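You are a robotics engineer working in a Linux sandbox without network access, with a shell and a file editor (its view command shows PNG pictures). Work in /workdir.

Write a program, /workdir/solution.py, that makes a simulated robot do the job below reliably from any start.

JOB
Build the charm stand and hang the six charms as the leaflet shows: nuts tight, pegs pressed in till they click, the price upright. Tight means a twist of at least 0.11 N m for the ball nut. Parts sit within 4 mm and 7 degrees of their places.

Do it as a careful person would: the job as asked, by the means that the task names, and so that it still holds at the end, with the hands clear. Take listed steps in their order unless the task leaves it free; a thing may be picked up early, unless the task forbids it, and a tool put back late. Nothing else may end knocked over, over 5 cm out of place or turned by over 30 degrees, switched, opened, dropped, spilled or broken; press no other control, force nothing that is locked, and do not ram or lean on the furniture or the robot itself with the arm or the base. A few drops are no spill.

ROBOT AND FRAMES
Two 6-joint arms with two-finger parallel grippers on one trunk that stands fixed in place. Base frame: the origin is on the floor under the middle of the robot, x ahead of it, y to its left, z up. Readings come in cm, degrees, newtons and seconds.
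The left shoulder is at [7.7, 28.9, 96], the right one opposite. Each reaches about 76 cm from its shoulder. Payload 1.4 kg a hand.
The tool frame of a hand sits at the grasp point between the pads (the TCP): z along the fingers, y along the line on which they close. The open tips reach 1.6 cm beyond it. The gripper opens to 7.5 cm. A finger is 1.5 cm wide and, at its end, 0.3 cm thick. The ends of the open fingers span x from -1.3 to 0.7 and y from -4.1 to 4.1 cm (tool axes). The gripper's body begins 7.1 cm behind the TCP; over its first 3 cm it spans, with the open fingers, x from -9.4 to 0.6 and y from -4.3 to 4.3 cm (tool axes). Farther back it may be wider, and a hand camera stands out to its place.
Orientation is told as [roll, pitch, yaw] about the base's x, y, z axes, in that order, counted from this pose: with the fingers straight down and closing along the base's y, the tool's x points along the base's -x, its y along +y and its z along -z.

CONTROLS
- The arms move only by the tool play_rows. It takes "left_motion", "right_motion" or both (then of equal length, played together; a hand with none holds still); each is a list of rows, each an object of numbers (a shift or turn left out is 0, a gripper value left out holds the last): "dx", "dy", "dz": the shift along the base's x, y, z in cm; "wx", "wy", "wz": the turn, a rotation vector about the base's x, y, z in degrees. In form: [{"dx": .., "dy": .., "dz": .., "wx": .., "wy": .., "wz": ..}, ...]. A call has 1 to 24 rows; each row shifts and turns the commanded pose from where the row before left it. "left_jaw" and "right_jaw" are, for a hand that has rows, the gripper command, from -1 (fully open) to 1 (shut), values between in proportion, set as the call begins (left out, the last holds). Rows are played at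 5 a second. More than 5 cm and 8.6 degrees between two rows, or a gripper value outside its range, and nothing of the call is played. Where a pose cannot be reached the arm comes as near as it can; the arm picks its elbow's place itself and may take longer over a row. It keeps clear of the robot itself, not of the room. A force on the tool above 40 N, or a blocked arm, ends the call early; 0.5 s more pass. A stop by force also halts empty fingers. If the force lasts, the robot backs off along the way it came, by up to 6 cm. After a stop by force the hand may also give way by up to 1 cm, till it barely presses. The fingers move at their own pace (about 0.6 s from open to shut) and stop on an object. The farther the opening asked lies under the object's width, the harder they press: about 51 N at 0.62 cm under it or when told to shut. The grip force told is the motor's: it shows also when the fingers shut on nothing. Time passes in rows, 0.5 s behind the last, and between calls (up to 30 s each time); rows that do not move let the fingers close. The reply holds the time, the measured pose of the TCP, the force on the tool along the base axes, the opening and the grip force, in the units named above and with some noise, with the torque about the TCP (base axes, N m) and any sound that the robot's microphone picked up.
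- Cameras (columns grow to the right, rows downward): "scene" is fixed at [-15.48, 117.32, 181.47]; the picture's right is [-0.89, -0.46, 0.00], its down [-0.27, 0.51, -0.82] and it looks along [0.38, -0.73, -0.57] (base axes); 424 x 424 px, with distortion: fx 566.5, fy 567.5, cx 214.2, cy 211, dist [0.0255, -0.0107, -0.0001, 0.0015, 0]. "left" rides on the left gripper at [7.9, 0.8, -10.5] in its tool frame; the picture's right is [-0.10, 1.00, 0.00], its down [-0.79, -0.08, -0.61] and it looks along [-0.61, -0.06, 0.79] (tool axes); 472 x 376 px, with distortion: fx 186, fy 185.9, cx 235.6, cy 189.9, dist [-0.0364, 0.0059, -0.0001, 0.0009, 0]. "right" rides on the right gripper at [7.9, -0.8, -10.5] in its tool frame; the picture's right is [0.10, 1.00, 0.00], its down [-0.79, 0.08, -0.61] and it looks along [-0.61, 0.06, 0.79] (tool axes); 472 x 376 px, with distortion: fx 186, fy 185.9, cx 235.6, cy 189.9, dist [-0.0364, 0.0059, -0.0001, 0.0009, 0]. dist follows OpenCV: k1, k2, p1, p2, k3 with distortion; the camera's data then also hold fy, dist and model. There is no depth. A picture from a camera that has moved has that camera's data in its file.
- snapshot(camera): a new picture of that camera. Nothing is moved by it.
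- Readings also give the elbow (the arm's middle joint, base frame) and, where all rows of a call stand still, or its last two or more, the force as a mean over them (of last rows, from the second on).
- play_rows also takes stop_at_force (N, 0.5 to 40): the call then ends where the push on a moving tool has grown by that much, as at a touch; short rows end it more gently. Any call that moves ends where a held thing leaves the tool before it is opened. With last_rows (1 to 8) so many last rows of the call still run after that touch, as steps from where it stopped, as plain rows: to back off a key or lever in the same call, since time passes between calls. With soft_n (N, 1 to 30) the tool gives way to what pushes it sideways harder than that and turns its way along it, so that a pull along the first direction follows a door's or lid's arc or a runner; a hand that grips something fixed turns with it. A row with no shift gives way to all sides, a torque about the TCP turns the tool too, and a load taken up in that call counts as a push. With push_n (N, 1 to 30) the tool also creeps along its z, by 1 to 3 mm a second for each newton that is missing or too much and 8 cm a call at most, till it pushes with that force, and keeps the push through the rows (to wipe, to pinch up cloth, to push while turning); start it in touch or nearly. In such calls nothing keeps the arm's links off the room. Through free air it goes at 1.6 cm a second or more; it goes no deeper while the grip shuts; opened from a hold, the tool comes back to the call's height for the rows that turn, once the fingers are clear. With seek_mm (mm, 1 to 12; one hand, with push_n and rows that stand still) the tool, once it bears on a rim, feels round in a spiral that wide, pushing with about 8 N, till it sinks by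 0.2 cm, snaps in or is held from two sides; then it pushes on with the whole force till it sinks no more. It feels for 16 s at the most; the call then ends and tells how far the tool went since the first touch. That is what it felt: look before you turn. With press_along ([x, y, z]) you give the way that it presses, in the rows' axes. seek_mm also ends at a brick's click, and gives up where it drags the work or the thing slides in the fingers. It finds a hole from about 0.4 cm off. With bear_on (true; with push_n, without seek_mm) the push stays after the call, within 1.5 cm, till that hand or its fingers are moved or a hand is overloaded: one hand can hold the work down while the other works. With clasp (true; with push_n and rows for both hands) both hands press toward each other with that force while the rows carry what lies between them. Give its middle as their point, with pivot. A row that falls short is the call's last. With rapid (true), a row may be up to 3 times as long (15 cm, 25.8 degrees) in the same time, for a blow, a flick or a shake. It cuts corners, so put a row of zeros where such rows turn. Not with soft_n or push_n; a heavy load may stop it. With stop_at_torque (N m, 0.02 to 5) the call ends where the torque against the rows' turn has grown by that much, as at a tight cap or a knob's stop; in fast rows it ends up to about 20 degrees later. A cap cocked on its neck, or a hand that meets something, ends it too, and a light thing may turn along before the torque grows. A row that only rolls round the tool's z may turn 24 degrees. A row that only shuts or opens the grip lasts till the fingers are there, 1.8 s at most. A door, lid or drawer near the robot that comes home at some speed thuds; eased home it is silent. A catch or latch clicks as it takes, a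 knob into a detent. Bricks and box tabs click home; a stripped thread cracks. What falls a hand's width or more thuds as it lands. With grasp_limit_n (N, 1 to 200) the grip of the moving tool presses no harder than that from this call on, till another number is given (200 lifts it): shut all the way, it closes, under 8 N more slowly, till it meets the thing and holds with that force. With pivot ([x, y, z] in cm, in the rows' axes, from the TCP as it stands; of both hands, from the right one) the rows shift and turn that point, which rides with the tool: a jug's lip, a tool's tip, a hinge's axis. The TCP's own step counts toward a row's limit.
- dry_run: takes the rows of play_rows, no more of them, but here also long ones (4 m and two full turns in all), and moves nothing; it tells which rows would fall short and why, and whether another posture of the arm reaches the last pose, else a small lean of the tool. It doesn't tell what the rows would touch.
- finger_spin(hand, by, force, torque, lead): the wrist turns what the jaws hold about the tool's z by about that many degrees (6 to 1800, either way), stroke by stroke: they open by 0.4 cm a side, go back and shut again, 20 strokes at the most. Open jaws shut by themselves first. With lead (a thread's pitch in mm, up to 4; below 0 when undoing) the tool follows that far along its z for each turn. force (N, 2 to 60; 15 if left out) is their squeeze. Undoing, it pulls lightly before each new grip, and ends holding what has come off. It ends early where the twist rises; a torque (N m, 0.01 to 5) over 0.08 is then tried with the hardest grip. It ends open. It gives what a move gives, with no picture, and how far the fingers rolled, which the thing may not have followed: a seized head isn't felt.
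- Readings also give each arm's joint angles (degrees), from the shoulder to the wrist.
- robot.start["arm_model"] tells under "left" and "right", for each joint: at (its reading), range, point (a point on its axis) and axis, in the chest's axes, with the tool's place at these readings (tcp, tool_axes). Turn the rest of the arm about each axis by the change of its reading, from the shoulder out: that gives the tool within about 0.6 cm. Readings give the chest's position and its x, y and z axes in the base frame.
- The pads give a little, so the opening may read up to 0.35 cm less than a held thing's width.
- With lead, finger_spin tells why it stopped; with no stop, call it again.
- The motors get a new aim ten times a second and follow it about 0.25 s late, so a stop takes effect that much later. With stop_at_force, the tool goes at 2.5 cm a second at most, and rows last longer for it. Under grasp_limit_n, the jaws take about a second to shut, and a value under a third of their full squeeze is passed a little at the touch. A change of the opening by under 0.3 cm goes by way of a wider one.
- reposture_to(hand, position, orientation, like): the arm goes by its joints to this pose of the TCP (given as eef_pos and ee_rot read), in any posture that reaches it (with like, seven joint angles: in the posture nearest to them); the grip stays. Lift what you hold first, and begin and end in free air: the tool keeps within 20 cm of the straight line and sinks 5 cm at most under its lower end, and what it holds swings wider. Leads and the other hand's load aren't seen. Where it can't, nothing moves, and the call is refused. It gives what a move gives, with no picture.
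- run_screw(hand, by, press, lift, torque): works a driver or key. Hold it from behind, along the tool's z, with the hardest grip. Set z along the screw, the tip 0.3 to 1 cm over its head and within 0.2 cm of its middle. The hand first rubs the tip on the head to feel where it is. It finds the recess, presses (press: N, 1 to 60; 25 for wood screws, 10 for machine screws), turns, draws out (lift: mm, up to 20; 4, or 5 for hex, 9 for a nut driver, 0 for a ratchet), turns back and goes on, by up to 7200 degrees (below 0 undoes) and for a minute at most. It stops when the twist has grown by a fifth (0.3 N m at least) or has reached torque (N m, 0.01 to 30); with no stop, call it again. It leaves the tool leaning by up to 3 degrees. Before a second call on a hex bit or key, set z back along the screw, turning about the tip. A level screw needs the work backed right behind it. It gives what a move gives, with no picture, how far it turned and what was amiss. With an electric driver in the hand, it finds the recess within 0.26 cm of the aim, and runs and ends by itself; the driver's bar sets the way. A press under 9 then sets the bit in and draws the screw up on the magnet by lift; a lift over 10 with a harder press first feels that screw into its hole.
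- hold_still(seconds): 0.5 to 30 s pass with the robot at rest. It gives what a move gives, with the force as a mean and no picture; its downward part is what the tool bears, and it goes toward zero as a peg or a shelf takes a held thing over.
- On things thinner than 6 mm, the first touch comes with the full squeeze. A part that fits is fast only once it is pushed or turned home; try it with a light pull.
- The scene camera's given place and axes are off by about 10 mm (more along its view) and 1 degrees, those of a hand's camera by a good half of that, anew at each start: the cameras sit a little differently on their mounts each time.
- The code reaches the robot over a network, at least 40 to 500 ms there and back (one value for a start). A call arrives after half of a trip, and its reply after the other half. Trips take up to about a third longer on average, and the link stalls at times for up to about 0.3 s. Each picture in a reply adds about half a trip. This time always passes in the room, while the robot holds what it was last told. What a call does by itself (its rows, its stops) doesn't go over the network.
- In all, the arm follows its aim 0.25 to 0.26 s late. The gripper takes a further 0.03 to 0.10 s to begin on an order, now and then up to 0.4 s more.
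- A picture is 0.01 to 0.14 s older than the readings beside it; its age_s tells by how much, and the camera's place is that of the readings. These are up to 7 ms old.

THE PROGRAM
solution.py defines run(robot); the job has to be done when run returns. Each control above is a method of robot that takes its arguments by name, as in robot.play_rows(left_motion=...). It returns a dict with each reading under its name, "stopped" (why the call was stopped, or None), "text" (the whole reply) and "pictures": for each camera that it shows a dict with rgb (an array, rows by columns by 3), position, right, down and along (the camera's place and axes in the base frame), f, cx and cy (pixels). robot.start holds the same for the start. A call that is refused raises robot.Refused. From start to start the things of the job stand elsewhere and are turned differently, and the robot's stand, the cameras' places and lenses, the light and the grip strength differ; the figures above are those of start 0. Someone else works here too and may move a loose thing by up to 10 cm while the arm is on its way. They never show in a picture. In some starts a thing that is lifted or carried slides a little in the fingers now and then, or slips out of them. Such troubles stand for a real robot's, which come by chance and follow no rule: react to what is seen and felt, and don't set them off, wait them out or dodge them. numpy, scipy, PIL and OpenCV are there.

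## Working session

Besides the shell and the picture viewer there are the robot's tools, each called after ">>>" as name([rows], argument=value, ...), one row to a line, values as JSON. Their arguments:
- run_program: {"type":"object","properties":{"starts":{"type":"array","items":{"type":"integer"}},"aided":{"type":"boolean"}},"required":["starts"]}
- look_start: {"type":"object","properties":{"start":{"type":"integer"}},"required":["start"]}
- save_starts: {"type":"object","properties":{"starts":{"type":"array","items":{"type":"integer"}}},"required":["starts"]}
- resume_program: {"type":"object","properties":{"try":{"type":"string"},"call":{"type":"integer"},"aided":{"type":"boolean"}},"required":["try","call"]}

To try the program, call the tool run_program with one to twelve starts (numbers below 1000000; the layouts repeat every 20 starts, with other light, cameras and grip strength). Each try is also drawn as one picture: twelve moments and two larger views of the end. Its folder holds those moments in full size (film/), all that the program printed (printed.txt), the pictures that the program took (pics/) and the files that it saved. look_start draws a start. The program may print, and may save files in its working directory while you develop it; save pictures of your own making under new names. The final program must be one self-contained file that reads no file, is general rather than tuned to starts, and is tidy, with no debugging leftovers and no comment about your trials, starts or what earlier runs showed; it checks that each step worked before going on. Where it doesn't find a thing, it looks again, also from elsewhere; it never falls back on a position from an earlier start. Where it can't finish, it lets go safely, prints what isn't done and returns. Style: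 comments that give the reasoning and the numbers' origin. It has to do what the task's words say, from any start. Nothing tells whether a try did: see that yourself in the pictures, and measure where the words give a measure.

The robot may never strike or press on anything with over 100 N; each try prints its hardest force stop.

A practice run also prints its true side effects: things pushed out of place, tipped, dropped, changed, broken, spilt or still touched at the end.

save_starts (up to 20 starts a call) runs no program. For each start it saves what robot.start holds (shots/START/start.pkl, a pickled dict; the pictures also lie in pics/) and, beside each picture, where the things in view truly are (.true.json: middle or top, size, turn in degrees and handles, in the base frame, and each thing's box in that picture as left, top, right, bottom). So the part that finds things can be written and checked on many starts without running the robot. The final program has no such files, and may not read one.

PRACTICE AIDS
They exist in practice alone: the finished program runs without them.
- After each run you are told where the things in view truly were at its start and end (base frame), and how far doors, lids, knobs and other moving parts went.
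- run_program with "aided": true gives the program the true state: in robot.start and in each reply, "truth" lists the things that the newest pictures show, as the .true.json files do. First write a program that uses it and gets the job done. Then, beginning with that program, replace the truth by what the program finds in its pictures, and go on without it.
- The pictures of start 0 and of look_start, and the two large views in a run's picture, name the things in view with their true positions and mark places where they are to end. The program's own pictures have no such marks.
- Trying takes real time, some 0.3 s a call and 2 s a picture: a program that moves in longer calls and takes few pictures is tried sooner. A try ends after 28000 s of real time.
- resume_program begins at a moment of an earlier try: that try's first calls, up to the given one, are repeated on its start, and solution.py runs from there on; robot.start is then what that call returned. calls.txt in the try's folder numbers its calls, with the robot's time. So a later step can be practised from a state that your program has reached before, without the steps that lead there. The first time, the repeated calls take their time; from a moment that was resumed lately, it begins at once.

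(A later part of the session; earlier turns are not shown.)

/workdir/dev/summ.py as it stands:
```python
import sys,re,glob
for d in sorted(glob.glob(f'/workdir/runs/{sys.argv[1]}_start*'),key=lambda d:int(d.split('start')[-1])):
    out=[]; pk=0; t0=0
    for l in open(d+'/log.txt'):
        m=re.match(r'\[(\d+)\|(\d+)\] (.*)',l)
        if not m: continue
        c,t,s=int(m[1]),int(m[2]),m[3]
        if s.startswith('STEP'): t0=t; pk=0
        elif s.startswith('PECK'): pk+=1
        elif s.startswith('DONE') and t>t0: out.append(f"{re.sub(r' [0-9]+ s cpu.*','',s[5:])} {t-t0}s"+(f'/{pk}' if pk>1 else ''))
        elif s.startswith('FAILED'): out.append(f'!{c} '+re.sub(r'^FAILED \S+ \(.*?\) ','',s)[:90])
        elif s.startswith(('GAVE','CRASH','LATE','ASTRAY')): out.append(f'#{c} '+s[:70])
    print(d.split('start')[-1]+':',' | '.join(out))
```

```bash
cd /workdir; cat src/65_looking.py src/85_pegs.py
```

```text
# ---------------------------------------------------------------- looking round

# Where the hands look from, as TCP, heading and lean: first from over the table's near
# edge, then to the sides and down behind the racks.
VIEWS = [("left", (30, 22, 104), -10, 25), ("right", (30, -22, 104), 5, 25),
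         ("right", (32, -33, 104), -25, 18), ("left", (37, 30, 102), 5, 14),
         ("right", (36, -14, 100), 5, 16), ("left", (52, 24, 103), -5, 30), ("left", (36, 8, 102), -35, 16),
         ("right", (48, -28, 102), 0, 25), ("left", (60, 30, 100), -15, 35)]


def parallax(rays):
    """How unsure a spot's place is when it is seen along these rays, each to half a pixel or 0.0027 radians."""
    squares = (rays ** 2).sum(-1)[..., None, None]
    told = ((np.eye(3) - rays[..., None] * rays[..., None, :] / squares) / squares).sum(-3)
    return 0.0027 * np.sqrt(np.trace(np.linalg.inv(told + 1e-5 * np.eye(3)), axis1=-2, axis2=-1))


class Looking(Grips):
    """Finds the kit and keeps up with it."""

    def __init__(self, robot):
        super().__init__(robot)
        self.seated = set()

    def accord(self, thing):
        """How well the last picture bore out a thing and what it carries; 1 if it showed too little.

        Long edges still agree when a thing has slid along them, so the worse direction counts."""
        family = self.family(thing)
        tally = sum(part.tally for part in family)
        return min((hits / seen for seen, hits in tally.T if seen >= 6 * len(family) ** 0.5), default=1.0)

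    def hits(self, things):
        return sum(thing.tally[1].sum() for thing in things)

    def strayed(self, pic, thing):
        """The new pose of a loose thing that the picture shows elsewhere, or None."""
        family, (x, y) = self.family(thing), thing.pose[:2, 3]
        nut = kind_of(thing.name) == "nut"
        places = table_grid(0.6 if nut else 1.0, (x - 12, x + 12), (y - 12, y + 12))
        places = places[self.clearance(places + Z, [thing]) > 1.0]
        headings = [0] if nut else heading(thing.pose) + np.arange(-18, 19, 6)
        T, rating = self.search(pic, [thing] + [part for part in family if part is not thing], places, headings)
        log("   strayed?", thing.name, self.accord(thing), rating, T is not None and gap(T, thing.pose))  #D
        if rating > (0.65 if nut else 0.45) and gap(T, thing.pose)[0] > 0.7:
            return flat(*T[:2, 3], heading(T))
        return None

    def follow(self, pic, wary=False):
        """Corrects the estimate by a picture. Where that fits badly, bolder explanations are tried."""
        things, before = list(self.things.values()), self.state()

        def try_out(change, about):
            nonlocal before
            after, hits = self.state(), self.hits(about)
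            self.restore(before)
            change()
            changed = self.state()
            self.fit(pic, things)
            if self.hits(about) > 1.1 * hits + 6:
                log("   BETTER", about[0].name if about is not things else "refit", hits, self.hits(about), about[0].pose[:2, 3])  #D
                before = changed
            else:
                self.restore(after)

        self.fit(pic, things)
        if self.hits(things) < 0.5 * sum(thing.seen for thing in things):
            try_out(lambda: self.doubt(self.tools[pic.hand], 5 * SLACK), things)
        for thing in [t for t in things if t.parent is None and self.accord(t) < (0.7 if wary else 0.4)]:
            T = self.strayed(pic, thing)
            if T is not None:
                try_out(lambda: self.put(thing.name, None, T, ON_TABLE), self.family(thing))

    def look(self, hand, wanted=(), wary=False):
        """Takes a picture, searches it for the wanted things and corrects the estimate by it."""
        pic = self.picture(hand)
        if hand not in self.seated and self.width[hand] > 7 and self.seat(pic):
            self.seated.add(hand)
        loose = [self[name] for name in LOOSE if name in self.things]
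        if loose and self.uncertainty(loose[0], self.eyes[hand])[3:].max() > 2:
            self.aim(pic, list(self.things.values()))
        for name in wanted:
            self.discover(pic, name)
        # Pictures from nearly the same place share their errors, so some doubt has to come back.
        for thing in self.things.values():
            self.cov[thing.rows, thing.rows] += self.surprise(thing) * 0.03 ** 2
        dump(self, pic)  #D
        self.follow(pic, wary)
        show(self, pic)  #D
        return pic

    def glance(self, *hands):
        """Looks with these hands, or both; each thing's tally is then that of all the pictures."""
        tallies = []
        for hand in hands or HANDS:
            self.look(hand)
            tallies.append([thing.tally for thing in self.things.values()])
        for thing, tally in zip(self.things.values(), np.sum(tallies, 0)):
            thing.tally = tally

    def doubt_after(self, hand, T, thing, other, points):
        """How unsure the thing's points would be against other after a look with the tool at T."""
        joints, pic = self.joints[hand], self.pictures[hand]
        things = [t for t in self.things.values() if t.under(self.root(thing)) or t.under(self.root(other))]
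        joints.read(self.aim_at(hand, T))
        marks = self.marks(pic, things)
        cov = self.cov.copy()
        cov[self.tools[hand].rows, self.tools[hand].rows] += np.diag(SLACK ** 2)
        if len(marks):
            _, _, depth, _, J = self.linearise(pic, things, marks)
            owner = marks[:, 12].astype(int)
            weight = 1 / ((0.3 ** 2 + (0.02 * pic.f[0] / depth) ** 2) * (1 + np.bincount(owner)[owner] / 30))
            cov = np.linalg.solve(np.eye(len(cov)) + cov @ (J.T * weight) @ J, cov)
        joints.read(self.q[hand])
        J = np.vstack([(carry(pose(-np.asarray(point))) @ self.relative(other, thing))[:3] for point in points])
        return math.sqrt(np.trace(J @ cov @ J.T) / len(points))

    def watch(self, hand, thing, other, points, anew=False):
        """Takes a hand to where its camera tells most about the thing's points against other; anew, from another side."""
        spot = apply(thing.pose, points).mean(0)
        eyes = []
        for yaw, lean, distance, aside, below in self.random.uniform([-90, 0, 14, -0.7, 0.1], [90, 80, 45, 0.7, 0.7], (2000, 5)):
            # The gripper fills the other half of the picture.
            eyes.append(tool((0, 0, 0), yaw, lean) @ self.mounts[hand])
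            eyes[-1][:3, 3] = spot - distance * eyes[-1][:3, :3] @ unit([aside, -below, 1])
        poses, rays = np.array(eyes) @ inv(self.mounts[hand]), spot - np.array(eyes)[:, :3, 3]
        # One camera judges distance badly, so this one should look across the other's sight.
        sights = [spot - self.eyes[h].pose[:3, 3] for h in (hand, OTHER[hand])]
        blur = parallax(np.stack([rays, rays * 0 + sights[1]], 1)) * thing.under(self.tools[OTHER[hand]])
        postures = self.aim_at(hand, poses)
        fine = (leeway(postures) > 6) & (unit(rays) @ unit(sights[0]) < (0.9 if anew else 2))
        order = np.argsort(blur + 0.06 * self.random.random(len(blur)))
        obstacles = self.obstacles([hand])
        free = (i for i in order[fine[order]] if obstacles.room(self.arm(hand, postures[i], OPEN), 4) > 3.5)
        ranked = sorted(itertools.islice(free, 40), key=lambda i: blur[i] + self.doubt_after(hand, poses[i], thing, other, points))
        for i in ranked[:3]:
            with contextlib.suppress(NoWay):
                log("  watch", blur[i], self.doubt_after(hand, poses[i], thing, other, points), rays[i])  #D
                return self.travel(hand, poses[i], OPEN)

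    def room(self):
        """The room's frame, which the racks are roughly square to."""
        headings = [heading(self[name].pose) for name in LOOSE[1:5] if name in self.things]
        return flat(0, 0, 45 * round(np.median(headings or 0) / 45), 0)

    def views(self):
        """Takes the hands to one view after another, the second time round a little elsewhere; yields the hand."""
        for scatter, (hand, place, yaw, lean) in itertools.product((0, 1), VIEWS):
            shift, turn = self.random.uniform(-1, 1, (2, 3)) * scatter * [[7, 7, 3], [20, 8, 0]]
            with contextlib.suppress(NoWay):
                self.travel(hand, tool(place + shift, yaw + heading(self.room()) + turn[0], lean + turn[1]))
                yield hand

    def survey(self):
        """Looks from one place after another until each loose thing has been found and seen again."""
        proof = dict.fromkeys(LOOSE, 0)
        self.glide({hand: [self.aim_at(hand, tool(*view))] for hand, *view in VIEWS[:2]})
        for i, hand in enumerate(self.views()):
            pic = self.look(hand, [name for name in LOOSE if name not in self.things], wary=True)
            for name in [name for name in LOOSE if name in self.things and self[name].seen > 8]:
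                accord = min(self.accord(self[name]), self[name].agreement)
                proof[name] = proof[name] + 1 if accord > 0.45 else min(proof[name] - 1, 1) if accord < 0.25 else proof[name]
                if proof[name] < 1 and accord < 0.25:
                    self.forget(name)
                    proof[name] = 0
            if "charm rack" in self.things:
                self.sort_charms(pic)
            log("survey", i, proof)  #D
            if i > 2 and min(proof.values()) > 1:
                break
        missing = [name for name in LOOSE if name not in self.things]
        if missing:
            raise Failed("not found: " + ", ".join(missing))
        self.take_stock()

    def take_stock(self):
        """Enters what isn't kit: the room, and the leaflet behind the plinth."""
        room, rack = self.room(), self["charm rack"]
        self.furnish(room, min(WALL, apply(inv(room) @ rack.pose, rack.shape.corners)[:, 1].min() - 4))
        plinth = self["plinth"].pose
        if plinth[:3, 0] @ plinth[:3, 3] < 0:
            plinth = plinth @ pose(R=rot(180 * Z))
        # The leaflet leans back from 6 cm or more behind the plinth's middle, and behind any nut that lies there.
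        nuts = apply(inv(plinth), [self[name].pose[:3, 3] for name in LOOSE[5:]])
        behind = max([6.5] + [x + 5 for x, y, _ in nuts if abs(y) < 21])
        self.fixed.append((bare_box((0, -17, 0), (3, 17, 25)), plinth @ pose(behind * X, rot(15 * Y))))
        self.spots = apply(self["rail"].pose, np.outer(np.arange(-14, 15, 4), Y))
# ---------------------------------------------------------------- the pegs
# A peg clicks at 10 to 15 N, but the stand slides at 1.3 N. So the other hand lays its shut
# fingers over the rail's rear edge and presses back and down by as much as the peg is pushed.

PUSHES = (7, 14, 18, 23, 28)


def tilting(tilt):
    """A peg is held with the fingers as nearly along it as can be, and the hand tilted so far to its own side."""
    return lambda hand, poses: 3 * (1 - poses[..., 0, 2]) + 2 * np.abs(poses[..., 2, 1] + tilt * SIDE[hand])


def unhook(T):
    """The shift that takes the backing hand off the rail."""
    return 1.8 * Z - 1.5 * T[:3, 2]


class Pegs(Nuts):
    """Presses the pegs in."""

    def hook(self, name, seat, hand, T):
        """The cost, pose and point of touch of the hand that backs the rail, while hand has the peg home at T."""
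        other, rail = OTHER[hand], self["rail"]
        presser = []
        for shift in (0 * X, (PIN + 1.5) * self.outward(seat)):
            presser += self.arm(hand, self.aim_at(hand, shifted(T, shift)), 3.4) + [(self[name].shape, shifted(self.goal(seat), shift))]
        presser, beam = Obstacles(presser), Obstacles([(rail.shape, rail.pose)])
        things = Obstacles(self.fixed + [(t.shape, t.pose) for t in self.things.values() if t not in (rail, self[name])])
        found = []
        for aside, yaw, lean, roll in itertools.product(range(-1, 7), range(20, 71, 10), range(40, 71, 5), (-30, 0, 30)):
            edge = np.array([0.9, seat.local[1, 3] + SIDE[other] * aside, RAIL_HEIGHT])
            G = tool(edge, -SIDE[other] * yaw, lean, SIDE[other] * roll) @ pose((-0.7, 0, 0.3))
            spare = leeway(self.aim_at(other, rail.pose @ np.array([G, shifted(G, unhook(G))]))).min()
            if spare > 6:
                # A touch beside the peg turns the stand, and fingers that cross the edge steeply hold best.
                slope = math.degrees(math.atan2(-G[2, 2], G[0, 2]))
                found.append((0.7 * abs(aside) + 0.1 * abs(slope - 55) + 0.01 * abs(roll) + strain(spare), G, edge))
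        for cost, G, edge in sorted(found, key=lambda f: f[0]):
            bodies = self.arm(other, self.aim_at(other, rail.pose @ G), 0)
            if presser.room(bodies, 2) > 1.3 and things.room(bodies) > 0.6 and beam.room(bodies[:3]) > 0.9:
                return cost, G, edge
        return np.inf, None, None

    def pressing(self, name, seat, hand, grips):
        """The cost, and the hand's tilt, of pressing a peg into a hole in one of these grips while the other hand backs the rail."""
        for tilt in (0.8, 1.0, 0.4, 0.0):
            for end in self.end_holds(name, seat, hands=[hand], grips=grips, dislike=tilting(tilt))[:1]:
                cost = end.cost + self.hook(name, seat, hand, self.goal(seat) @ end.turn @ end.grip.pose)[0]
                if np.isfinite(cost):
                    return cost + abs(tilt - 0.8), tilt
        return 99.0, 0.0

    def next_hole(self):
        """The seat, peg, hand and tilt to go on with. A hand reaches only some pegs and holes, so all are shared out at once."""
        spare = [name for name in RACKS["peg rack"] if name not in self.homes]
        done = [T[1, 3] for name, T in self.homes.items() if kind_of(name) == "peg"]
        seats = [peg_seat(i) for i in range(6) if peg_y(i) not in done]
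        picks = [[Hold(0, self.holder(name), self.grip_on(name), None, None)] if self.holder(name) else self.starts(name) for name in spare]
        grips = grips_of(sum(picks, []))
        fits = np.array([[self.pressing(spare[0], seat, hand, grips) for hand in HANDS] for seat in seats])
        # A peg that the hand can't reach has to be brought nearer by the other one.
        takes = np.array([[min([hold.cost for hold in holds if hold.hand == hand], default=9) for hand in HANDS] for holds in picks])
        costs = fits[:, None, :, 0] + takes
        pairs = list(zip(*linear_sum_assignment(costs.min(2))))
        log("  peg plans", fits[..., 0].T.round(1).tolist(), takes.T.round(1).tolist())  #D
        # The outer holes come first, while the hands have most room.
        i, j = next((pair for pair in pairs if self.holder(spare[pair[1]])), max(pairs[0], pairs[-1], key=lambda pair: costs[pair].min()))
        k = costs[i, j].argmin()
        if costs[i, j, k] > 99:
            raise NoWay("out of reach")
        return seats[i], spare[j], HANDS[k], fits[i, k, 1]

    def press(self, name, seat, error):
        """Backs the rail and presses on the peg, harder and harder while it goes in. Returns whether it has clicked."""
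        hand, rail = self.holder(name), self["rail"]
        other = OTHER[hand]
        _, G, edge = self.hook(name, seat, hand, self.tool_for(name, seat, -PIN))
        if G is None:
            raise Failed("no room to back the rail")
        self.travel(other, shifted(rail.pose @ G, unhook(rail.pose @ G)), 0.01)
        self.look(other)
        self.exits[other] = unhook(rail.pose @ G)
        self.settle(other, rail.pose @ G, 0.2, 2)
        self.jostle(rail, 0.3)
        self.sounds, postures = "", dict(self.q)
        for force in PUSHES:
            out = self.outward(seat)
            self.push({hand: (-force * out, apply(self[name].pose, PIN * X)),
                       other: (force * (out - Z), apply(rail.pose, edge))}, postures)
            if "snap" in self.sounds:
                log("  snapped", force)  #D
                break
            # At half the force that makes it click, the pin should be a third of the way in.
            if force in PUSHES[::2]:
                offset = self.review(name, seat, 0.25)[0]
                log("  pressed", force, offset)  #D
                if (offset - error[0]) @ out > -0.1 - force / 50 or norm(np.cross(offset, out)) > 0.5:
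                    break
        self.ease(hand, other)
        return "snap" in self.sounds

    def poke(self, name, seat, error):
        """Rubs the pin on the rail, which rocks back at a touch. Where the rail swings home over the pin, that is pressed in."""
        hand, out = self.holder(name), self.outward(seat)
        other = OTHER[hand]
        self.withdraw(hand, -((self.offsets(name, seat) - error)[0] @ out + 0.5) * out, 0.5)
        self.line_up(name, seat, min((self.offsets(name, seat) - error)[0] @ out, -0.35), error, 0.08)
        log("  touched", self.offsets(name, seat).ravel())  #D
        self.wiggle(hand, 0.4)
        offsets = self.review(name, seat, 0.4)
        log("  rubbed", offsets.ravel(), (offsets - error)[0] @ out, truth("rail"))  #D
        if (offsets - error)[0] @ out < -0.15 + 0.2 * self.whim and self.press(name, seat, error):
            return np.array([True]), offsets
        self.withdraw(hand, (HOVER + 0.5 - self.offsets(name, seat)[0] @ out) * out, 0.5)
        if other in self.exits:
            self.withdraw(other, self.exits.pop(other))
            self.jostle(self["plinth"], 0.4)
            self.watch(other, self[name], self[seat.base], seat.tips)
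        self.rest()
        self.review(name, seat, 0.05)
        return np.array([False]), offsets

    def press_peg(self, count):
        """Sees to it that so many pegs are in."""
        if sum(kind_of(name) == "peg" for name in self.homes) >= count:
            return
        seat, name, hand, tilt = self.next_hole()
        hold = self.fetch(name, seat, hands=[hand], dislike=tilting(tilt))
        self.hover(name, seat)
        self.enter(name, seat, self.poke)
        self.let_go(name, seat, hold)
        self.put(name, self["rail"], seat.local, SEATED * 0.5)
        self.withdraw(OTHER[hand], self.exits.pop(OTHER[hand]))
        self.jostle(self["plinth"], 0.2)
```

```bash
cd /workdir; cat src/50_arms.py
```

```text
# ---------------------------------------------------------------- moving the arms
# The joints are springs with friction. So all rows are worked out as joint angles: each
# joint is told to go past its aim by as much as it will trail, and a force is asked for by
# winding up each joint by its share.

STIFFNESS = np.array([80.0, 80, 80, 10, 10, 10])  # N m per radian, from the sag under known loads
JERK = np.array([0.07, 0.15, 0.22, 0.3, 0.25, 0.18])  # the scatter of where they stop, as they stick and slip
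# A motor runs ahead of its joint by a share of its windup. The first joint, which carries no
# weight, also gives at first and stays behind within its gears' play. (By the same calibration.)
FLEX = np.array([0.04, 0.06, 0.035, 0.05, 0.06, 0.08])
GIVE, PLAY = np.array([0.2, 0, 0, 0, 0, 0]), np.array([0.09, 0, 0, 0, 0, 0])
OPEN = 7.5


class Failed(Exception):
    """A step can't go on as it was planned."""


class NoWay(Failed):
    """A move wasn't begun."""


def trailing(hand, q):
    """How far the joints stay behind their command; friction grows with the weight that they carry."""
    elbow, wrist, cross = np.linalg.norm((chain(hand, q)[1][2:5] - arm_base(hand))[:, :2], axis=1) - 2
    return np.array([0.5, 0.38 + 0.012 * elbow + 0.021 * wrist, 1.0, 0.65 + 0.054 * abs(cross - wrist), 0.7, 0.65])


def windup(links, force, at):
    """The joint angles that make the tool press with a force (N) at a point."""
    _, points, axes = links
    return np.degrees(np.cross(axes, at - points) @ force / 100 / STIFFNESS)


def surest_step(J, error, q):
    """The joints' step that undoes the error best, given that each joint that moves at all adds its scatter."""
    best = np.inf, None
    jerk = JERK / [1, 1, max(math.sin(math.radians(q[2] - BEND)), 0.3), 1, 1, 1]  # a nearly straight elbow is erratic
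    for moving in itertools.product((0, 1), repeat=6):
        A = J * moving
        step = np.linalg.solve(A.T @ A + 1e-3 * np.eye(6), -A.T @ error)
        best = min(best, (norm(error + A @ step) ** 2 + norm(A * jerk) ** 2, step), key=lambda pair: pair[0])
    return best[1]


def tool_reading(reply, hand):
    R = Rotation.from_euler("xyz", reply[hand + "_ee_rot"], degrees=True).as_matrix()
    return pose(reply[hand + "_eef_pos"], R @ DOWN)


def camera_reading(picture):
    axes = np.column_stack([picture["right"], picture["down"], picture["along"]])
    return pose(picture["position"], Rotation.from_matrix(axes).as_matrix())


class Arms(Kit):
    """The robot, with the estimate kept up to date by every reply."""

    def __init__(self, robot):
        start = robot.start
        self.mounts = {hand: inv(tool_reading(start, hand)) @ camera_reading(start["pictures"][hand]) for hand in HANDS}
        super().__init__(self.mounts)
        self.robot = robot
        self.motors, self.q, self.width, self.command = {}, {}, {}, {}
        self.opening = dict.fromkeys(HANDS, OPEN)
        self.lag = {hand: np.zeros((2, 6)) for hand in HANDS}  # what trailing() misses, going down and going up
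        self.sounds = ""
        self.pictures = {}
        self.take(start)
        for hand in HANDS:
            self.resync(hand)

    def note(self, hand, T):
        self.motors[hand] = posture(hand, T)
        wound = self.command.setdefault(hand, self.motors[hand]) - self.motors[hand]
        gears = self.motors[hand] - FLEX * np.clip(wound, -15, 15) - GIVE * np.clip(wound, -0.8, 0.8)
        self.q[hand] = np.clip(self.q.get(hand, gears), gears - PLAY, gears + PLAY)
        self.read(hand, self.q[hand], self.width[hand])

    def take(self, reply):
        for hand in HANDS:
            self.width[hand] = reply[hand + "_gripper_width"]
            self.note(hand, tool_reading(reply, hand))
        self.sounds += "".join(line for line in reply["text"].splitlines() if line.startswith("heard"))

    def resync(self, hand):
        """Rows are steps from a command that isn't told, so this sets it to where the arm is."""
        self.command[hand] = self.motors[hand]
        T = chain(hand, self.motors[hand])[0]
        angles = Rotation.from_matrix(T[:3, :3] @ DOWN).as_euler("xyz", degrees=True)
        try:
            self.take(self.robot.reposture_to(hand=hand, position=T[:3, 3].tolist(), orientation=angles.tolist()))
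        except self.robot.Refused:
            pass

    def play(self, commands, still=2, openings=None, insist=False, **options):
        """Plays a list of commanded postures for each hand, one to a row, and then rows that stand still.

        Returns whether stop_at_torque ended it."""
        rows = {hand: [] for hand in commands}
        for hand, path in commands.items():
            for q in path:
                A, B = chain(hand, self.command[hand])[0], chain(hand, q)[0]
                step = np.concatenate([B[:3, 3] - A[:3, 3], rotvec(B[:3, :3] @ A[:3, :3].T)])
                parts = int(max(norm(step[:3]) / 4.9, norm(step[3:]) / 8.5)) + 1  # the most that a row may take
                rows[hand] += [dict(zip(("dx", "dy", "dz", "wx", "wy", "wz"), (step / parts).tolist()))] * parts
                self.command[hand] = q
        count = max(map(len, rows.values())) + still
        for hand in rows:
            rows[hand] += [{"dx": 0.0}] * (count - len(rows[hand]))
        for hand, opening in (openings or {}).items():
            self.opening[hand] = opening
            options[hand + "_jaw"] = float(np.clip(1 - 2 * opening / OPEN, -1, 1))
        for first in range(0, count, 24):
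            reply = self.robot.play_rows(**{hand + "_motion": rows[hand][first:first + 24] for hand in rows}, **options)
            self.take(reply)
            stopped = reply["stopped"] or ""
            short = max(map(float, re.findall(r"short by ([0-9.]+) cm", reply["text"])), default=None)
            if stopped or short is not None:
                for hand in HANDS if stopped else rows:  # a stop resets the commands of both
                    self.resync(hand)
                if "torque grew" in stopped:
                    return True
                # Friction at full stretch, or a push that was asked for, also counts as a block.
                harmless = not stopped or "blocked" in stopped or insist and "its limit" in stopped
                if not (harmless and (insist or count < 5) or not stopped and short < 1 and first + 24 >= count):
                    raise Failed(stopped or "the arm falls short")
        return False

    def jaws(self, hand, opening, **options):
        self.play({hand: []}, 2, {hand: min(opening, OPEN)}, **options)

    def ease(self, *hands):
        """Takes the windup out of the joints, so that nothing jumps when the fingers let go."""
        self.play({hand: [self.q[hand] + self.lag[hand].mean(0)] for hand in hands}, 0)

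    def push(self, forces, postures=None, rows=4, still=2):
        """Presses with each hand's (force, point), from the postures or else from where the arms stand."""
        commands = {}
        for hand, (force, at) in forces.items():
            q = (postures or self.q)[hand]
            extra = windup(self.joints[hand].links(q), force, at)
            extra += np.clip(extra, -1, 1) * trailing(hand, q) + self.lag[hand].mean(0)
            commands[hand] = [self.command[hand] + (q + extra - self.command[hand]) * (i + 1) / rows for i in range(rows)]
        self.play(commands, still, insist=True)

    def aim_at(self, hand, T):
        """The readings at which the tool is truly at T, or at each of many poses."""
        return self.joints[hand].readings(T @ inv(self.tools[hand].local))

    def bearing(self, hand, q):
        """The windup that carries the hand's load."""
        total = np.zeros(6)
        for thing in self.things.values():
            if thing.under(self.tools[hand]):
                links = self.joints[hand].links(q)
                middle = apply(links[0] @ inv(self.tools[hand].pose) @ thing.pose, thing.shape.solids[0][1])
                total += windup(links, WEIGHT.get(kind_of(thing.name), 0) * Z, middle)
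        return total

    def lead(self, hand, way, pace):
        """Commands that take the arm through the postures of way, at up to pace cm a row."""
        way = np.array([self.q[hand], *way])
        lengths = []
        for a, b in zip(way, way[1:]):
            moves = np.array([jacobian(hand, q) @ (b - a) for q in (a, (a + b) / 2, b)])
            lengths.append(max(np.linalg.norm(moves[:, :3], axis=1).max(), np.linalg.norm(moves[:, 3:], axis=1).max() / 1.6))
        along = np.concatenate([[0], np.cumsum(lengths)])
        # The rows grow and shrink by 1 cm at a time, or the soft wrist would swing.
        for n in itertools.count(1):
            strides = np.minimum(np.minimum(np.arange(n), np.arange(n)[::-1]) + min(pace, 1.4) / 2, pace)
            if strides.sum() >= along[-1] - 0.3:
                break
        stops = np.cumsum(strides) * along[-1] / strides.sum()
        path = np.column_stack([np.interp(stops, along, column) for column in way.T])
        commands, turn, side = [], way[0].copy(), np.zeros(6)
        for q in path:
            moving = np.abs(q - turn) > 0.12
            side[moving], turn[moving] = np.sign(q - turn)[moving], q[moving]
            lag = np.select([side < 0, side > 0], self.lag[hand], self.lag[hand].mean(0))
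            commands.append(q + side * trailing(hand, q) + lag + self.bearing(hand, q))
        return commands, side

    def learn(self, hand, aim, side, rate):
        """Takes note of what the joints missed their aim by. Near full stretch that says nothing."""
        if self.q[hand][2] > JOINT_MIN[2] + 15:
            miss = np.clip(aim - self.q[hand], -0.6, 0.6) * np.array([side < 0, side > 0])
            self.lag[hand] = np.clip(self.lag[hand] + rate * miss, -0.45, 0.45)

    def glide(self, ways, pace=3.8, free=True, still=2, **options):
        """Moves each hand along its list of postures. In free air, what it then misses by is learnt."""
        before = dict(self.q)
        leads = {hand: self.lead(hand, way, pace) for hand, way in ways.items()}
        self.play({hand: commands for hand, (commands, _) in leads.items()}, still, **options)
        for hand, (_, side) in leads.items():
            trace(self, hand, ways[hand][-1], len(leads[hand][0]))  #D
            if free and still:
                self.learn(hand, ways[hand][-1], side * (np.abs(self.q[hand] - before[hand]) > 1), 0.12)

    def inch(self, hand, step, brace=0.0):
        """Turns some joints by a little. The others rest midway in their friction, or that share of it to one side."""
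        q, side = self.q[hand], np.sign(step)
        lag = np.select([side < 0, side > 0], self.lag[hand], self.lag[hand].mean(0))
        edge = q + lag + self.bearing(hand, q) + np.where(side, side, brace) * trailing(hand, q)
        self.play({hand: [edge + side * np.maximum(side * (self.command[hand] - edge), 0) + step]}, 1)
        trace(self, hand, q + step, 0)  #D
        if not np.any(brace):
            self.learn(hand, q + step, side, 0.3)

    def straight(self, hand, poses, within=1.0):
        """Postures along the straight lines through the poses, or within that of them at the end of the arm's reach."""
        way, A, q = [], self.tools[hand].pose, self.q[hand]
        for B in poses:
            distance, angle = gap(A, B)
            n = max(1, math.ceil(distance / 2), math.ceil(angle / 6))
            for T in [between(A, B, (i + 1) / n) for i in range(n)]:
                way.append(np.clip(self.aim_at(hand, T), np.minimum(JOINT_MIN - 1, q), np.maximum(JOINT_MAX + 1, q)))
                if gap(self.joints[hand].links(way[-1])[0], T)[0] > within:
                    raise NoWay("out of reach")
            A = B
        return way

    def move(self, hand, *poses, pace=1.2, within=1.0, **options):
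        self.glide({hand: self.straight(hand, poses, within)}, pace, **options)

    def withdraw(self, hand, shift, pace=1.2):
        """Shifts a hand as nearly by that much as it can."""
        self.move(hand, shifted(self.tools[hand].pose, shift), pace=pace, within=np.inf, insist=True)

    def wiggle(self, hand, by=0.8):
        """Swings the arm slowly to either side by so many degrees, which rubs a part that bears on a rim along it."""
        slack = trailing(hand, self.q[hand])[0]
        swings = [*np.multiply((0.5, 0.75, 1, 1, -0.3, -0.55, -0.8, -1, -1), slack + by), slack, slack, 0]
        self.play({hand: [self.command[hand] + swing * np.eye(6)[0] for swing in swings]}, 1, insist=True)

    def picture(self, hand):
        data = self.robot.snapshot(camera=hand)["pictures"][hand]
        # The camera's place is a newer and finer reading than the last reply's.
        self.note(hand, camera_reading(data) @ inv(self.mounts[hand]))
        pic = self.pictures[hand] = Picture(data, hand)
        self.balance(pic)
        return pic
```

```bash
cd /workdir; python3 dev/summ.py 039 | cut -c1-220; cat dev/lg.py | head -30
```

```text
80: left post 53s | draw 31s | right post 146s/5 | rail 107s/2 | price 71s/2 | !378 it doesn't go in press_peg>enter | peg 1 303s/11 | !566 it doesn't go in press_peg>enter | peg 2 269s/10 | peg 3 109s/3 | peg 4 76s | pe
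81: left post 57s/2 | right post 53s | rail 131s/6 | price 66s/2 | !398 it doesn't go in press_peg>enter | peg 1 253s/10 | !589 it doesn't go in press_peg>enter | peg 2 273s/13 | !803 it doesn't go in press_peg>enter | p
83: left post 47s | draw 28s | right post 79s | rail 105s/2 | draw 34s | price 64s/2 | peg 1 169s/7 | !460 it doesn't go in press_peg>enter | peg 2 250s/10 | peg 3 127s/4 | peg 4 118s/4 | !856 it doesn't go in press_peg>
86: left post 43s | !232 it doesn't go in install>enter | !242 no way to hold it install>fetch>chain_of | !249 no way to hold it install>fetch>chain_of | right post 291s/10 | rail 91s/2 | price 51s | !514 it doesn't go i
87: !21 it has slid in the fingers install>fetch>pick | !40 the fingers missed it install>fetch>pick>clasp | !58 the fingers missed it install>fetch>pick>clasp | !73 the fingers missed it install>fetch>pick>clasp | !88 t
89: left post 42s | draw 26s | right post 86s/3 | !240 it doesn't go in bridge>enter | !372 it doesn't go in bridge>enter | !497 it doesn't go in bridge>enter | !614 it doesn't go in bridge>enter | !739 it doesn't go in 
90: left post 49s | draw 31s | right post 59s | rail 79s/2 | price 62s | !322 it doesn't go in press_peg>enter | peg 1 293s/11 | peg 2 71s | !577 it doesn't go in press_peg>enter | peg 3 299s/10 | peg 4 121s/3 | !830 it 
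91: left post 48s | right post 80s | rail 95s/2 | draw 33s | price 44s | !316 it doesn't go in press_peg>enter | peg 1 328s/13 | peg 2 99s/2 | !481 it has been moved press_peg>fetch>pick>reach_in>check | !490 no way to h
92: left post 42s | draw 27s | right post 80s | !221 it doesn't go in bridge>enter | !237 out of reach bridge>enter>move>straight | !248 no way to hold it bridge>fetch>chain_of | !255 no way to hold it bridge>fetch>chain
93: left post 68s/2 | right post 116s | !113 no free way bridge>fetch>hand_over>reach_in>travel>route | rail 297s/9 | price 73s | !431 it doesn't go in press_peg>enter | peg 1 368s/11 | !651 it doesn't go in press_peg>en
96: left post 52s | right post 136s/6 | rail 104s/2 | price 62s | !384 it doesn't go in press_peg>enter | peg 1 286s/10 | !548 it doesn't go in press_peg>enter | peg 2 250s/10 | !708 it doesn't go in press_peg>enter | pe
99: left post 46s | draw 31s | right post 123s/4 | !251 it doesn't go in bridge>enter | !302 it hasn't stayed bridge>sink>let_go | !317 the rail is lost find | !330 the rail is lost find | !343 the rail is lost find | #3
"""lg.py run from to [regex-to-drop] : log lines between two call numbers"""
import sys,re
run,a,b=sys.argv[1],int(sys.argv[2]),int(sys.argv[3]); drop=sys.argv[4] if len(sys.argv)>4 else r'  line |strayed|lined'
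for l in open(f'/workdir/runs/{run}/log.txt'):
    m=re.match(r'\[(\d+)\|\d+\] *(.*)',l)
    if m and a<=int(m[1])<=b and not re.search(drop,l): print(m[1],re.sub(r'  +',' ',m[2])[:int(sys.argv[5]) if len(sys.argv)>5 else 150])
```

```bash
cd /workdir; cat src/90_job.py; cat dev/devlog.py
```

```text
# ---------------------------------------------------------------- the job

TRIES = 5
ASKEW = (0, 6, -6, 12, -12, 22, -22)  # how far from square a ring may go on


def stand_stretch(T):
    """With the plinth at T: by how much it is too far off for the hands.

    Each has to reach the farthest peg, and the right wrist has to be squarely 12 cm before the leftmost ring."""
    needs = [(hand, (POST_X + PEG_END - 1.5, -SIDE[hand] * peg_y(0), 0), 71) for hand in HANDS]
    needs.append(("right", (POST_X - 0.9 - HANG - 12.2, peg_y(0), 0), 58))
    return max(norm((apply(T, point) - arm_base(hand))[:2]) - most for hand, point, most in needs)


def rack_stretch(T):
    """The same for the kit rack: a wrist has to be 14 cm to one side of the header."""
    wrists = apply(T, [(RACKS["kit rack"]["header"][0], y, 0) for y in (14, -14)])
    return min(norm((wrist - arm_base(hand))[:2]) for wrist in wrists for hand in HANDS) - 52


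class Job(Pegs):
    """The leaflet's steps."""

    def hang(self, name, seat):
        """Threads the ring over the peg's head, which leaves 4 mm all round, and lowers it on the shaft."""
        # If no grip does for both ends, the ring may also go on a little askew.
        hand = self.holder(name)
        starts = [] if hand else self.starts(name)
        options = []
        for turn in ASKEW:
            askew = seat._replace(local=seat.local @ pose(R=rot(turn * Z)))
            ends = self.end_holds(name, askew, slack=1.2, **dict(grips=[self.grip_on(name)], hands=[hand]) if hand else {})
            options.append((bool(ends if hand else cheapest(starts, ends)), any(end.hand == "right" for end in ends), askew))
            if options[-1][0]:
                break
        seat = max(options, key=lambda option: option[:2])[2]
        log("  askew", heading(seat.local))  #D
        hold = self.fetch(name, seat, slack=1.2)
        hand = hold.hand
        self.hover(name, seat)
        for height in (0.7, -1.3):
            self.settle(hand, self.tool_for(name, seat, height), 0.15)
            self.review(name, seat)
            log("  ring", self.offsets(name, seat).ravel())  #D
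        self.settle(hand, self.tool_for(name, seat, -seat.depth), 0.2)
        self.review(name, seat)
        offset = (inv(self.goal(seat)) @ self[name].pose)[:3, 3]
        log("  ring", offset)  #D
        if abs(offset[0]) > 0.8 or norm(offset[1:]) > 0.7:
            raise Failed("the ring isn't round the peg")
        seat = seat._replace(local=shifted(seat.local, seat.settles * Z))
        self.settle(hand, shifted(self.goal(seat), 0.1 * Z) @ inv(self[name].local), 0.15, 2)
        self.let_go(name, seat, hold, slack=1.2)

    def crown(self, name, seat):
        """The lower finger is under the header, so that is let go with its dowels half in."""
        hold = self.fetch(name, seat, lift=1.0, slack=0.4)
        hand = hold.hand
        self.hover(name, seat)
        aside = self.enter(name, seat, self.peck)
        self.move(hand, self.tool_for(name, seat, -0.95, aside), pace=0.4, free=False)
        self.let_go(name, seat, hold, slack=0.9, short=0.2)

    def better_places(self, base, stretch, far, turn, others):
        """Poses, the best first, to which a thing can slide and be easier to reach: so far off and so much turned at most."""
        here, middle = base.pose, apply(base.pose, base.shape.solids[0][1])
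        least = others.room([(base.shape, here)], 1.3) - 0.1
        steps = np.linspace(-far, far, 2 * math.ceil(far) + 1)
        moves = [(dx, dy, angle) for dx, dy in itertools.product(steps, steps) if math.hypot(dx, dy) <= far
                 for angle in range(-turn, turn + 1, 3)]
        places = [shifted(turned(here, angle * Z, middle), dx * X + dy * Y) for dx, dy, angle in moves]
        costs = np.maximum([stretch(T) for T in places], -3) + 0.2 * np.linalg.norm(moves * np.array([1, 1, 0.3]), axis=1)
        for i in np.argsort(costs)[:(costs < stretch(here) - 0.5).sum()]:
            if all(others.room([(base.shape, between(here, places[i], share))], 2) > least for share in (1, 0.7, 0.4, 0.2)):
                yield places[i]

    def draw_near(self, name, handles, stretch, far, turn):
        """Slides a thing that is too far off to where the hands reach it, by one of the parts that stand in it."""
        base = self[name]
        if stretch(base.pose) < 0:
            return
        others = Obstacles(self.fixed[4:] + [(t.shape, t.pose) for t in self.things.values() if not t.under(base)])
        goals = itertools.islice(self.better_places(base, stretch, far, turn, others), 5)
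        holds = [(handle, hold) for handle in handles if self[handle].parent is base
                 for hold in self.holds(handle, self[handle].pose, 0 * Z) if hold.grip.pose[2, 3] < 7]
        for goal, (handle, hold) in itertools.product(goals if holds else (), holds):
            local = self.homes.get(handle, self[handle].local)
            q = self.aim_at(hold.hand, goal @ local @ hold.turn @ hold.grip.pose)
            if leeway(q) > 8 and others.room(self.arm(hold.hand, q, hold.grip.width + GAP)) > 0.3:
                break
        else:
            return
        log_from = base.pose  #D
        hand = hold.hand
        self.park(OTHER[hand])
        self.grab(handle, hold, 200)
        grip = inv(self[handle].pose) @ self.tools[hand].pose
        # The handle's play lets the thing trail by some degrees, which the second pull makes up for.
        for _ in range(2):
            self.move(hand, goal @ local @ grip, pace=0.8, free=False)
            T = self.tools[hand].pose @ inv(grip) @ inv(local)
            self.put(name, None, flat(*T[:2, 3], heading(T)), 0.3 * ON_TABLE)
            A = carry(local)[:, 5:] * 4
            self.cov[base.rows, base.rows] += A @ A.T
            self.glance()
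            grip = inv(base.pose @ local) @ self.tools[hand].pose
        self.leave(hand, hold.approach)
        self.jostle(base, 0.3)
        self.glance()
        log("DRAWN", name, log_from[:2, 3], heading(log_from), goal[:2, 3], heading(goal), base.pose[:2, 3], heading(base.pose), truth(name))  #D

    def recover(self):
        """Gets both hands clear after a step has gone wrong, and looks round."""
        for hand in HANDS:
            self.ease(hand)
            for thing in self.load(hand):
                if self.width[hand] < self.held[hand] - 0.4:
                    self.forget(thing.name)
            if not self.load(hand) and self.width[hand] > 0.3:
                self.jaws(hand, max(self.opening[hand], self.width[hand] + GAP * (self.opening[hand] == 0)), grasp_limit_n=200)
        self.busy.clear()
        for hand in list(self.exits):
            with contextlib.suppress(Failed):
                self.withdraw(hand, self.exits.pop(hand))
        self.rest()
        for thing in self.things.values():
            if thing.parent is None:
                self.jostle(thing, 0.3)
        for hand in HANDS:
            self.look(hand, wary=True)
        for hand in HANDS * 2:
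            with contextlib.suppress(Failed):
                self.park(hand)
        for hand in HANDS:
            self.look(hand, wary=True)

    def attempt(self, step, *args):
        """Does a step, if need be several times and in other ways. A part that is in place isn't fitted again."""
        seat = args[-1] if isinstance(args[-1], Seat) else None
        for tries in range(TRIES):
            self.whim = 0.7 * tries
            try:
                for name in list(self.lost):
                    self.find(name, seat)
                return None if seat and args[0] in self.homes else step(*args)
            except Failed as why:
                log("FAILED", step.__name__, args[:1], why, ">".join(f.name for f in traceback.extract_tb(why.__traceback__)[1:]))  #D
                self.recover()
                if tries == TRIES - 1:
                    raise

    def steps(self):
        """Each step's name, method and arguments, in the leaflet's order."""
        stand_nearer = None, self.draw_near, "plinth", POSTS, stand_stretch, 12, 12
        yield "left post", self.install, "post 0", post_seat(1)
        yield stand_nearer
        yield "right post", self.install, "post 1", post_seat(-1)
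        yield "rail", self.bridge, "rail", rail_seat(*POSTS)
        nuts = sorted(("nut 0", "nut 1"), key=lambda name: -self[name].pose[1, 3])
        for name, side in zip(nuts, HANDS):
            yield side + " nut on", self.start_nut, name, nut_seat(SIDE[side])
            yield side + " nut tight", self.tighten, name
        # A rack counts as out of place from 5 cm or 30 degrees.
        yield None, self.draw_near, "kit rack", ["price"], rack_stretch, 3.5, 21
        yield "price", self.slot_in, "price", price_seat()
        for i in range(6):
            yield stand_nearer
            yield f"peg {i + 1}", self.press_peg, i + 1
        for i, name in enumerate(CHARMS):
            yield name, self.hang, name, charm_seat(i)
        yield "header", self.crown, "header", header_seat()

    def finish(self):
        """Leaves both hands empty and clear, and returns the parts that are then seen not to be in place."""
        for hand in HANDS:
            with contextlib.suppress(Failed):
                if self.load(hand):
                    self.lay_down(hand)
        for hand in HANDS * 2:
            with contextlib.suppress(Failed):
                self.park(hand)
        self.glance()
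        return [name for name in self.homes if self[name].seen > 15 and self[name].agreement < 0.15]


def run(robot):
    job = Job(robot)
    try:
        job.survey()
    except Failed as why:
        print(f"Nothing is done: {why}.")
        return
    steps = list(job.steps())
    try:
        while steps:
            job.attempt(*steps[0][1:])
            del steps[0]
    except Failed as why:
        print(f"Not done ({why}):", ", ".join(what for what, *_ in steps if what))
    astray = job.finish()
    if astray:
        print("Not in place at the end:", ", ".join(astray))
    elif not steps:
        print("The stand is built and the charms are hung.")
import os; os.environ['OPENBLAS_NUM_THREADS']='1'
import numpy as np
np.set_printoptions(precision=2,suppress=True,linewidth=200)
class Late(BaseException): pass
class L: end=1e18; f=None; clock=0.0; calls=0; truth=None; quiet=False
def log(*a):
    if L.quiet: return
    a=[round(x,2) if isinstance(x,(float,np.floating)) else x for x in a]
    if L.f: print(f'[{L.calls}|{L.clock:.0f}]',*a,file=L.f,flush=True)
    else: print(*a)
import cv2,pickle,time
L.n=0
def show(K,pic,sc=2):
    if L.quiet: return
    L.n+=1
    log('LOOK',L.n,pic.hand,' '.join(f'{t.name.replace(" ","")}:{t.agreement:.2f}/{t.seen}' for t in K.things.values() if t.seen>5 and (t.agreement<0.6 or t.under(K.tools['left']) or t.under(K.tools['right']))))
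    if not L.f: return
    im=cv2.resize((pic.rgb[:,:,::-1]*255).astype(np.uint8),None,fx=sc,fy=sc,interpolation=cv2.INTER_CUBIC)
    th=list(K.things.values())+K.fingers['left']+K.fingers['right']; m=K.marks(pic,th)
    if len(m):
        uv,n,*_=K.linearise(pic,th,m); o,w,v=pic.match(m,uv,n,np.ones(len(m)))
        for u,k,ww,vv in zip(uv,m[:,11],w,v): cv2.circle(im,tuple(np.int32((u+.5)*sc*16-8)),9,(0,255,0) if ww>.2 else (0,0,255) if vv and k==0 else (255,128,0),-1,cv2.LINE_AA,4)
    os.makedirs('o',exist_ok=True); cv2.imwrite(f'o/{L.n}.jpg',im[::-1,::-1],[cv2.IMWRITE_JPEG_QUALITY,88])
class Spy:
    """Counts and logs the robot's calls."""
    def __init__(s,robot): s.r=robot; s.start=robot.start; s.Refused=robot.Refused; s.last=robot.start; L.truth=robot.start.get('truth')
    def __getattr__(s,name):
        def call(**k):
            if time.time()>L.end: raise Late()
            try: r=getattr(s.r,name)(**k)
            except s.Refused as e: log('REFUSED',name,str(e)[:200]); raise
            L.calls+=1; L.clock=r.get('clock',L.clock); L.truth=r.get('truth') or L.truth
            if 'clock' in r: s.last=r
            extra=[l for l in r['text'].split('\n') if l and not l.startswith(('clock','left_','right_','chest','stops so far')) and 'joints allow' not in l]
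            if extra and name!='snapshot': log('  !!',name,' | '.join(extra)[:400])
            return r
        return call
import copy,traceback,sys
def shapes_of(K): return {**K.shapes,'F0':K.fingers['left'][0].shape,'F1':K.fingers['left'][1].shape,'F2':K.fingers['right'][0].shape,'F3':K.fingers['right'][1].shape,'palm':K.tools['left'].shape,'fore':K.forearm,'wrist':K.wrist}
def light(p):
    p=copy.copy(p); p.maps={}; p.tint=p.rgb=None; return p
def write(K,extra,f):
    ids={id(v):k for k,v in shapes_of(K).items()}; C=copy.copy(K); C.robot=None; C.known_grips={}; C.pictures={h:light(p) for h,p in K.pictures.items()}
    class P(pickle.Pickler):
        def persistent_id(s,o): return ids.get(id(o))
    P(open(f,'wb')).dump((C,extra))
def restore(f,fresh):
    S=shapes_of(fresh)
    class U(pickle.Unpickler):
        def persistent_load(s,k): return S[k]
    K,extra=U(open(f,'rb')).load(); K.__class__=type(fresh)
    for k,v in fresh.__dict__.items(): K.__dict__.setdefault(k,v)
    K.shapes=fresh.shapes
    if K.motors is fresh.motors: K.motors=dict(K.q)
    return K,extra
class Still:
    class Refused(Exception): pass
    def __init__(s,st=0): s.start=pickle.load(open(f'/workdir/shots/{st}/start.pkl','rb'))
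    def reposture_to(s,**k): raise s.Refused()
def dump(K,pic):
    if L.f:
        os.makedirs('o',exist_ok=True); p=copy.copy(pic); p.maps={}; p.tint=None; p.rgb=(pic.rgb*255+.5).astype(np.uint8); write(K,(p,L.truth),f'o/{L.n+1}.pkl')
def save(K,tag): write(K,(L.calls,L.n),f'ck_{tag}.pkl'); log('CHECKPOINT',tag,'call',L.calls)
def begin(robot,cls,ck=None):
    L.f=open('log.txt','w'); L.t=open('trace.txt','w')
    if not ck: return cls(Spy(robot))
    K,(L.calls,L.n)=restore('/workdir/runs/'+ck+'.pkl',cls(Still())); K.robot=Spy(robot); return K
def trace(K,hand,aim,n):
    if L.f:
        import built; A=built.chain(hand,aim)[0]; B=built.chain(hand,K.q[hand])[0]
        print(f'[{L.calls}|{L.clock:.0f}]',hand,n,'aim',A[:3,3],'miss',B[:3,3]-A[:3,3],'dq',K.q[hand]-aim,'q',K.q[hand].round(),'w',K.width[hand],file=L.t,flush=True)
def truth(name): return [(*t['centre'],t['yaw'],t['tilt']) for t in L.truth or [] if name in t['name']]
def guarded(f):
    def run(robot):
        try: f(robot)
        except Late: log('LATE')
        except Exception: log('CRASH',traceback.format_exc()[-900:])
    return run
def soft(f,*a,**k):
    import built
    try: return f(*a,**k)
    except built.Failed as e: log('failed:',str(e)[:100])
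def tell(K,tag,*names):
    K.robot.snapshot(camera='scene'); log(tag,*[truth(n) for n in names])

def job(robot,cls,ck=None,first=None,last=None,skip=(),ahead=None,limit=1e9):
    """Runs the steps with checkpoints; goes on after a failed step where it can."""
    import built
    t0=time.time(); L.end=t0+limit; K=begin(robot,cls,ck)
    if not ck: K.survey(); save(K,'survey')
    if ahead: ahead(K)
    on=first is None; gave=0
    for what,step,*args in K.steps():
        what=what or 'draw'; on=on or what==first
        if not on or what.startswith(tuple(skip)): continue
        t=time.time(); log('STEP',what)
        try: K.attempt(step,*args); log('DONE',what,round(time.time()-t),'s cpu',round(time.process_time())); save(K,what.replace(' ','_'))
        except (built.Failed,KeyError) as e:
            log('GAVE UP',what,repr(e)); gave+=1
            if gave>2 or what in ('left post','right post','rail'): break
            for h in ('left','right'):
                if K.load(h): soft(K.lay_down,h)
            K.lost.clear()
        if what==last: break
    log('ASTRAY',K.finish()); K.robot.snapshot(camera='scene')
    for t in L.truth or []: log('END',t['name'],t['centre'],t['yaw'],t['tilt'])
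    return K
```

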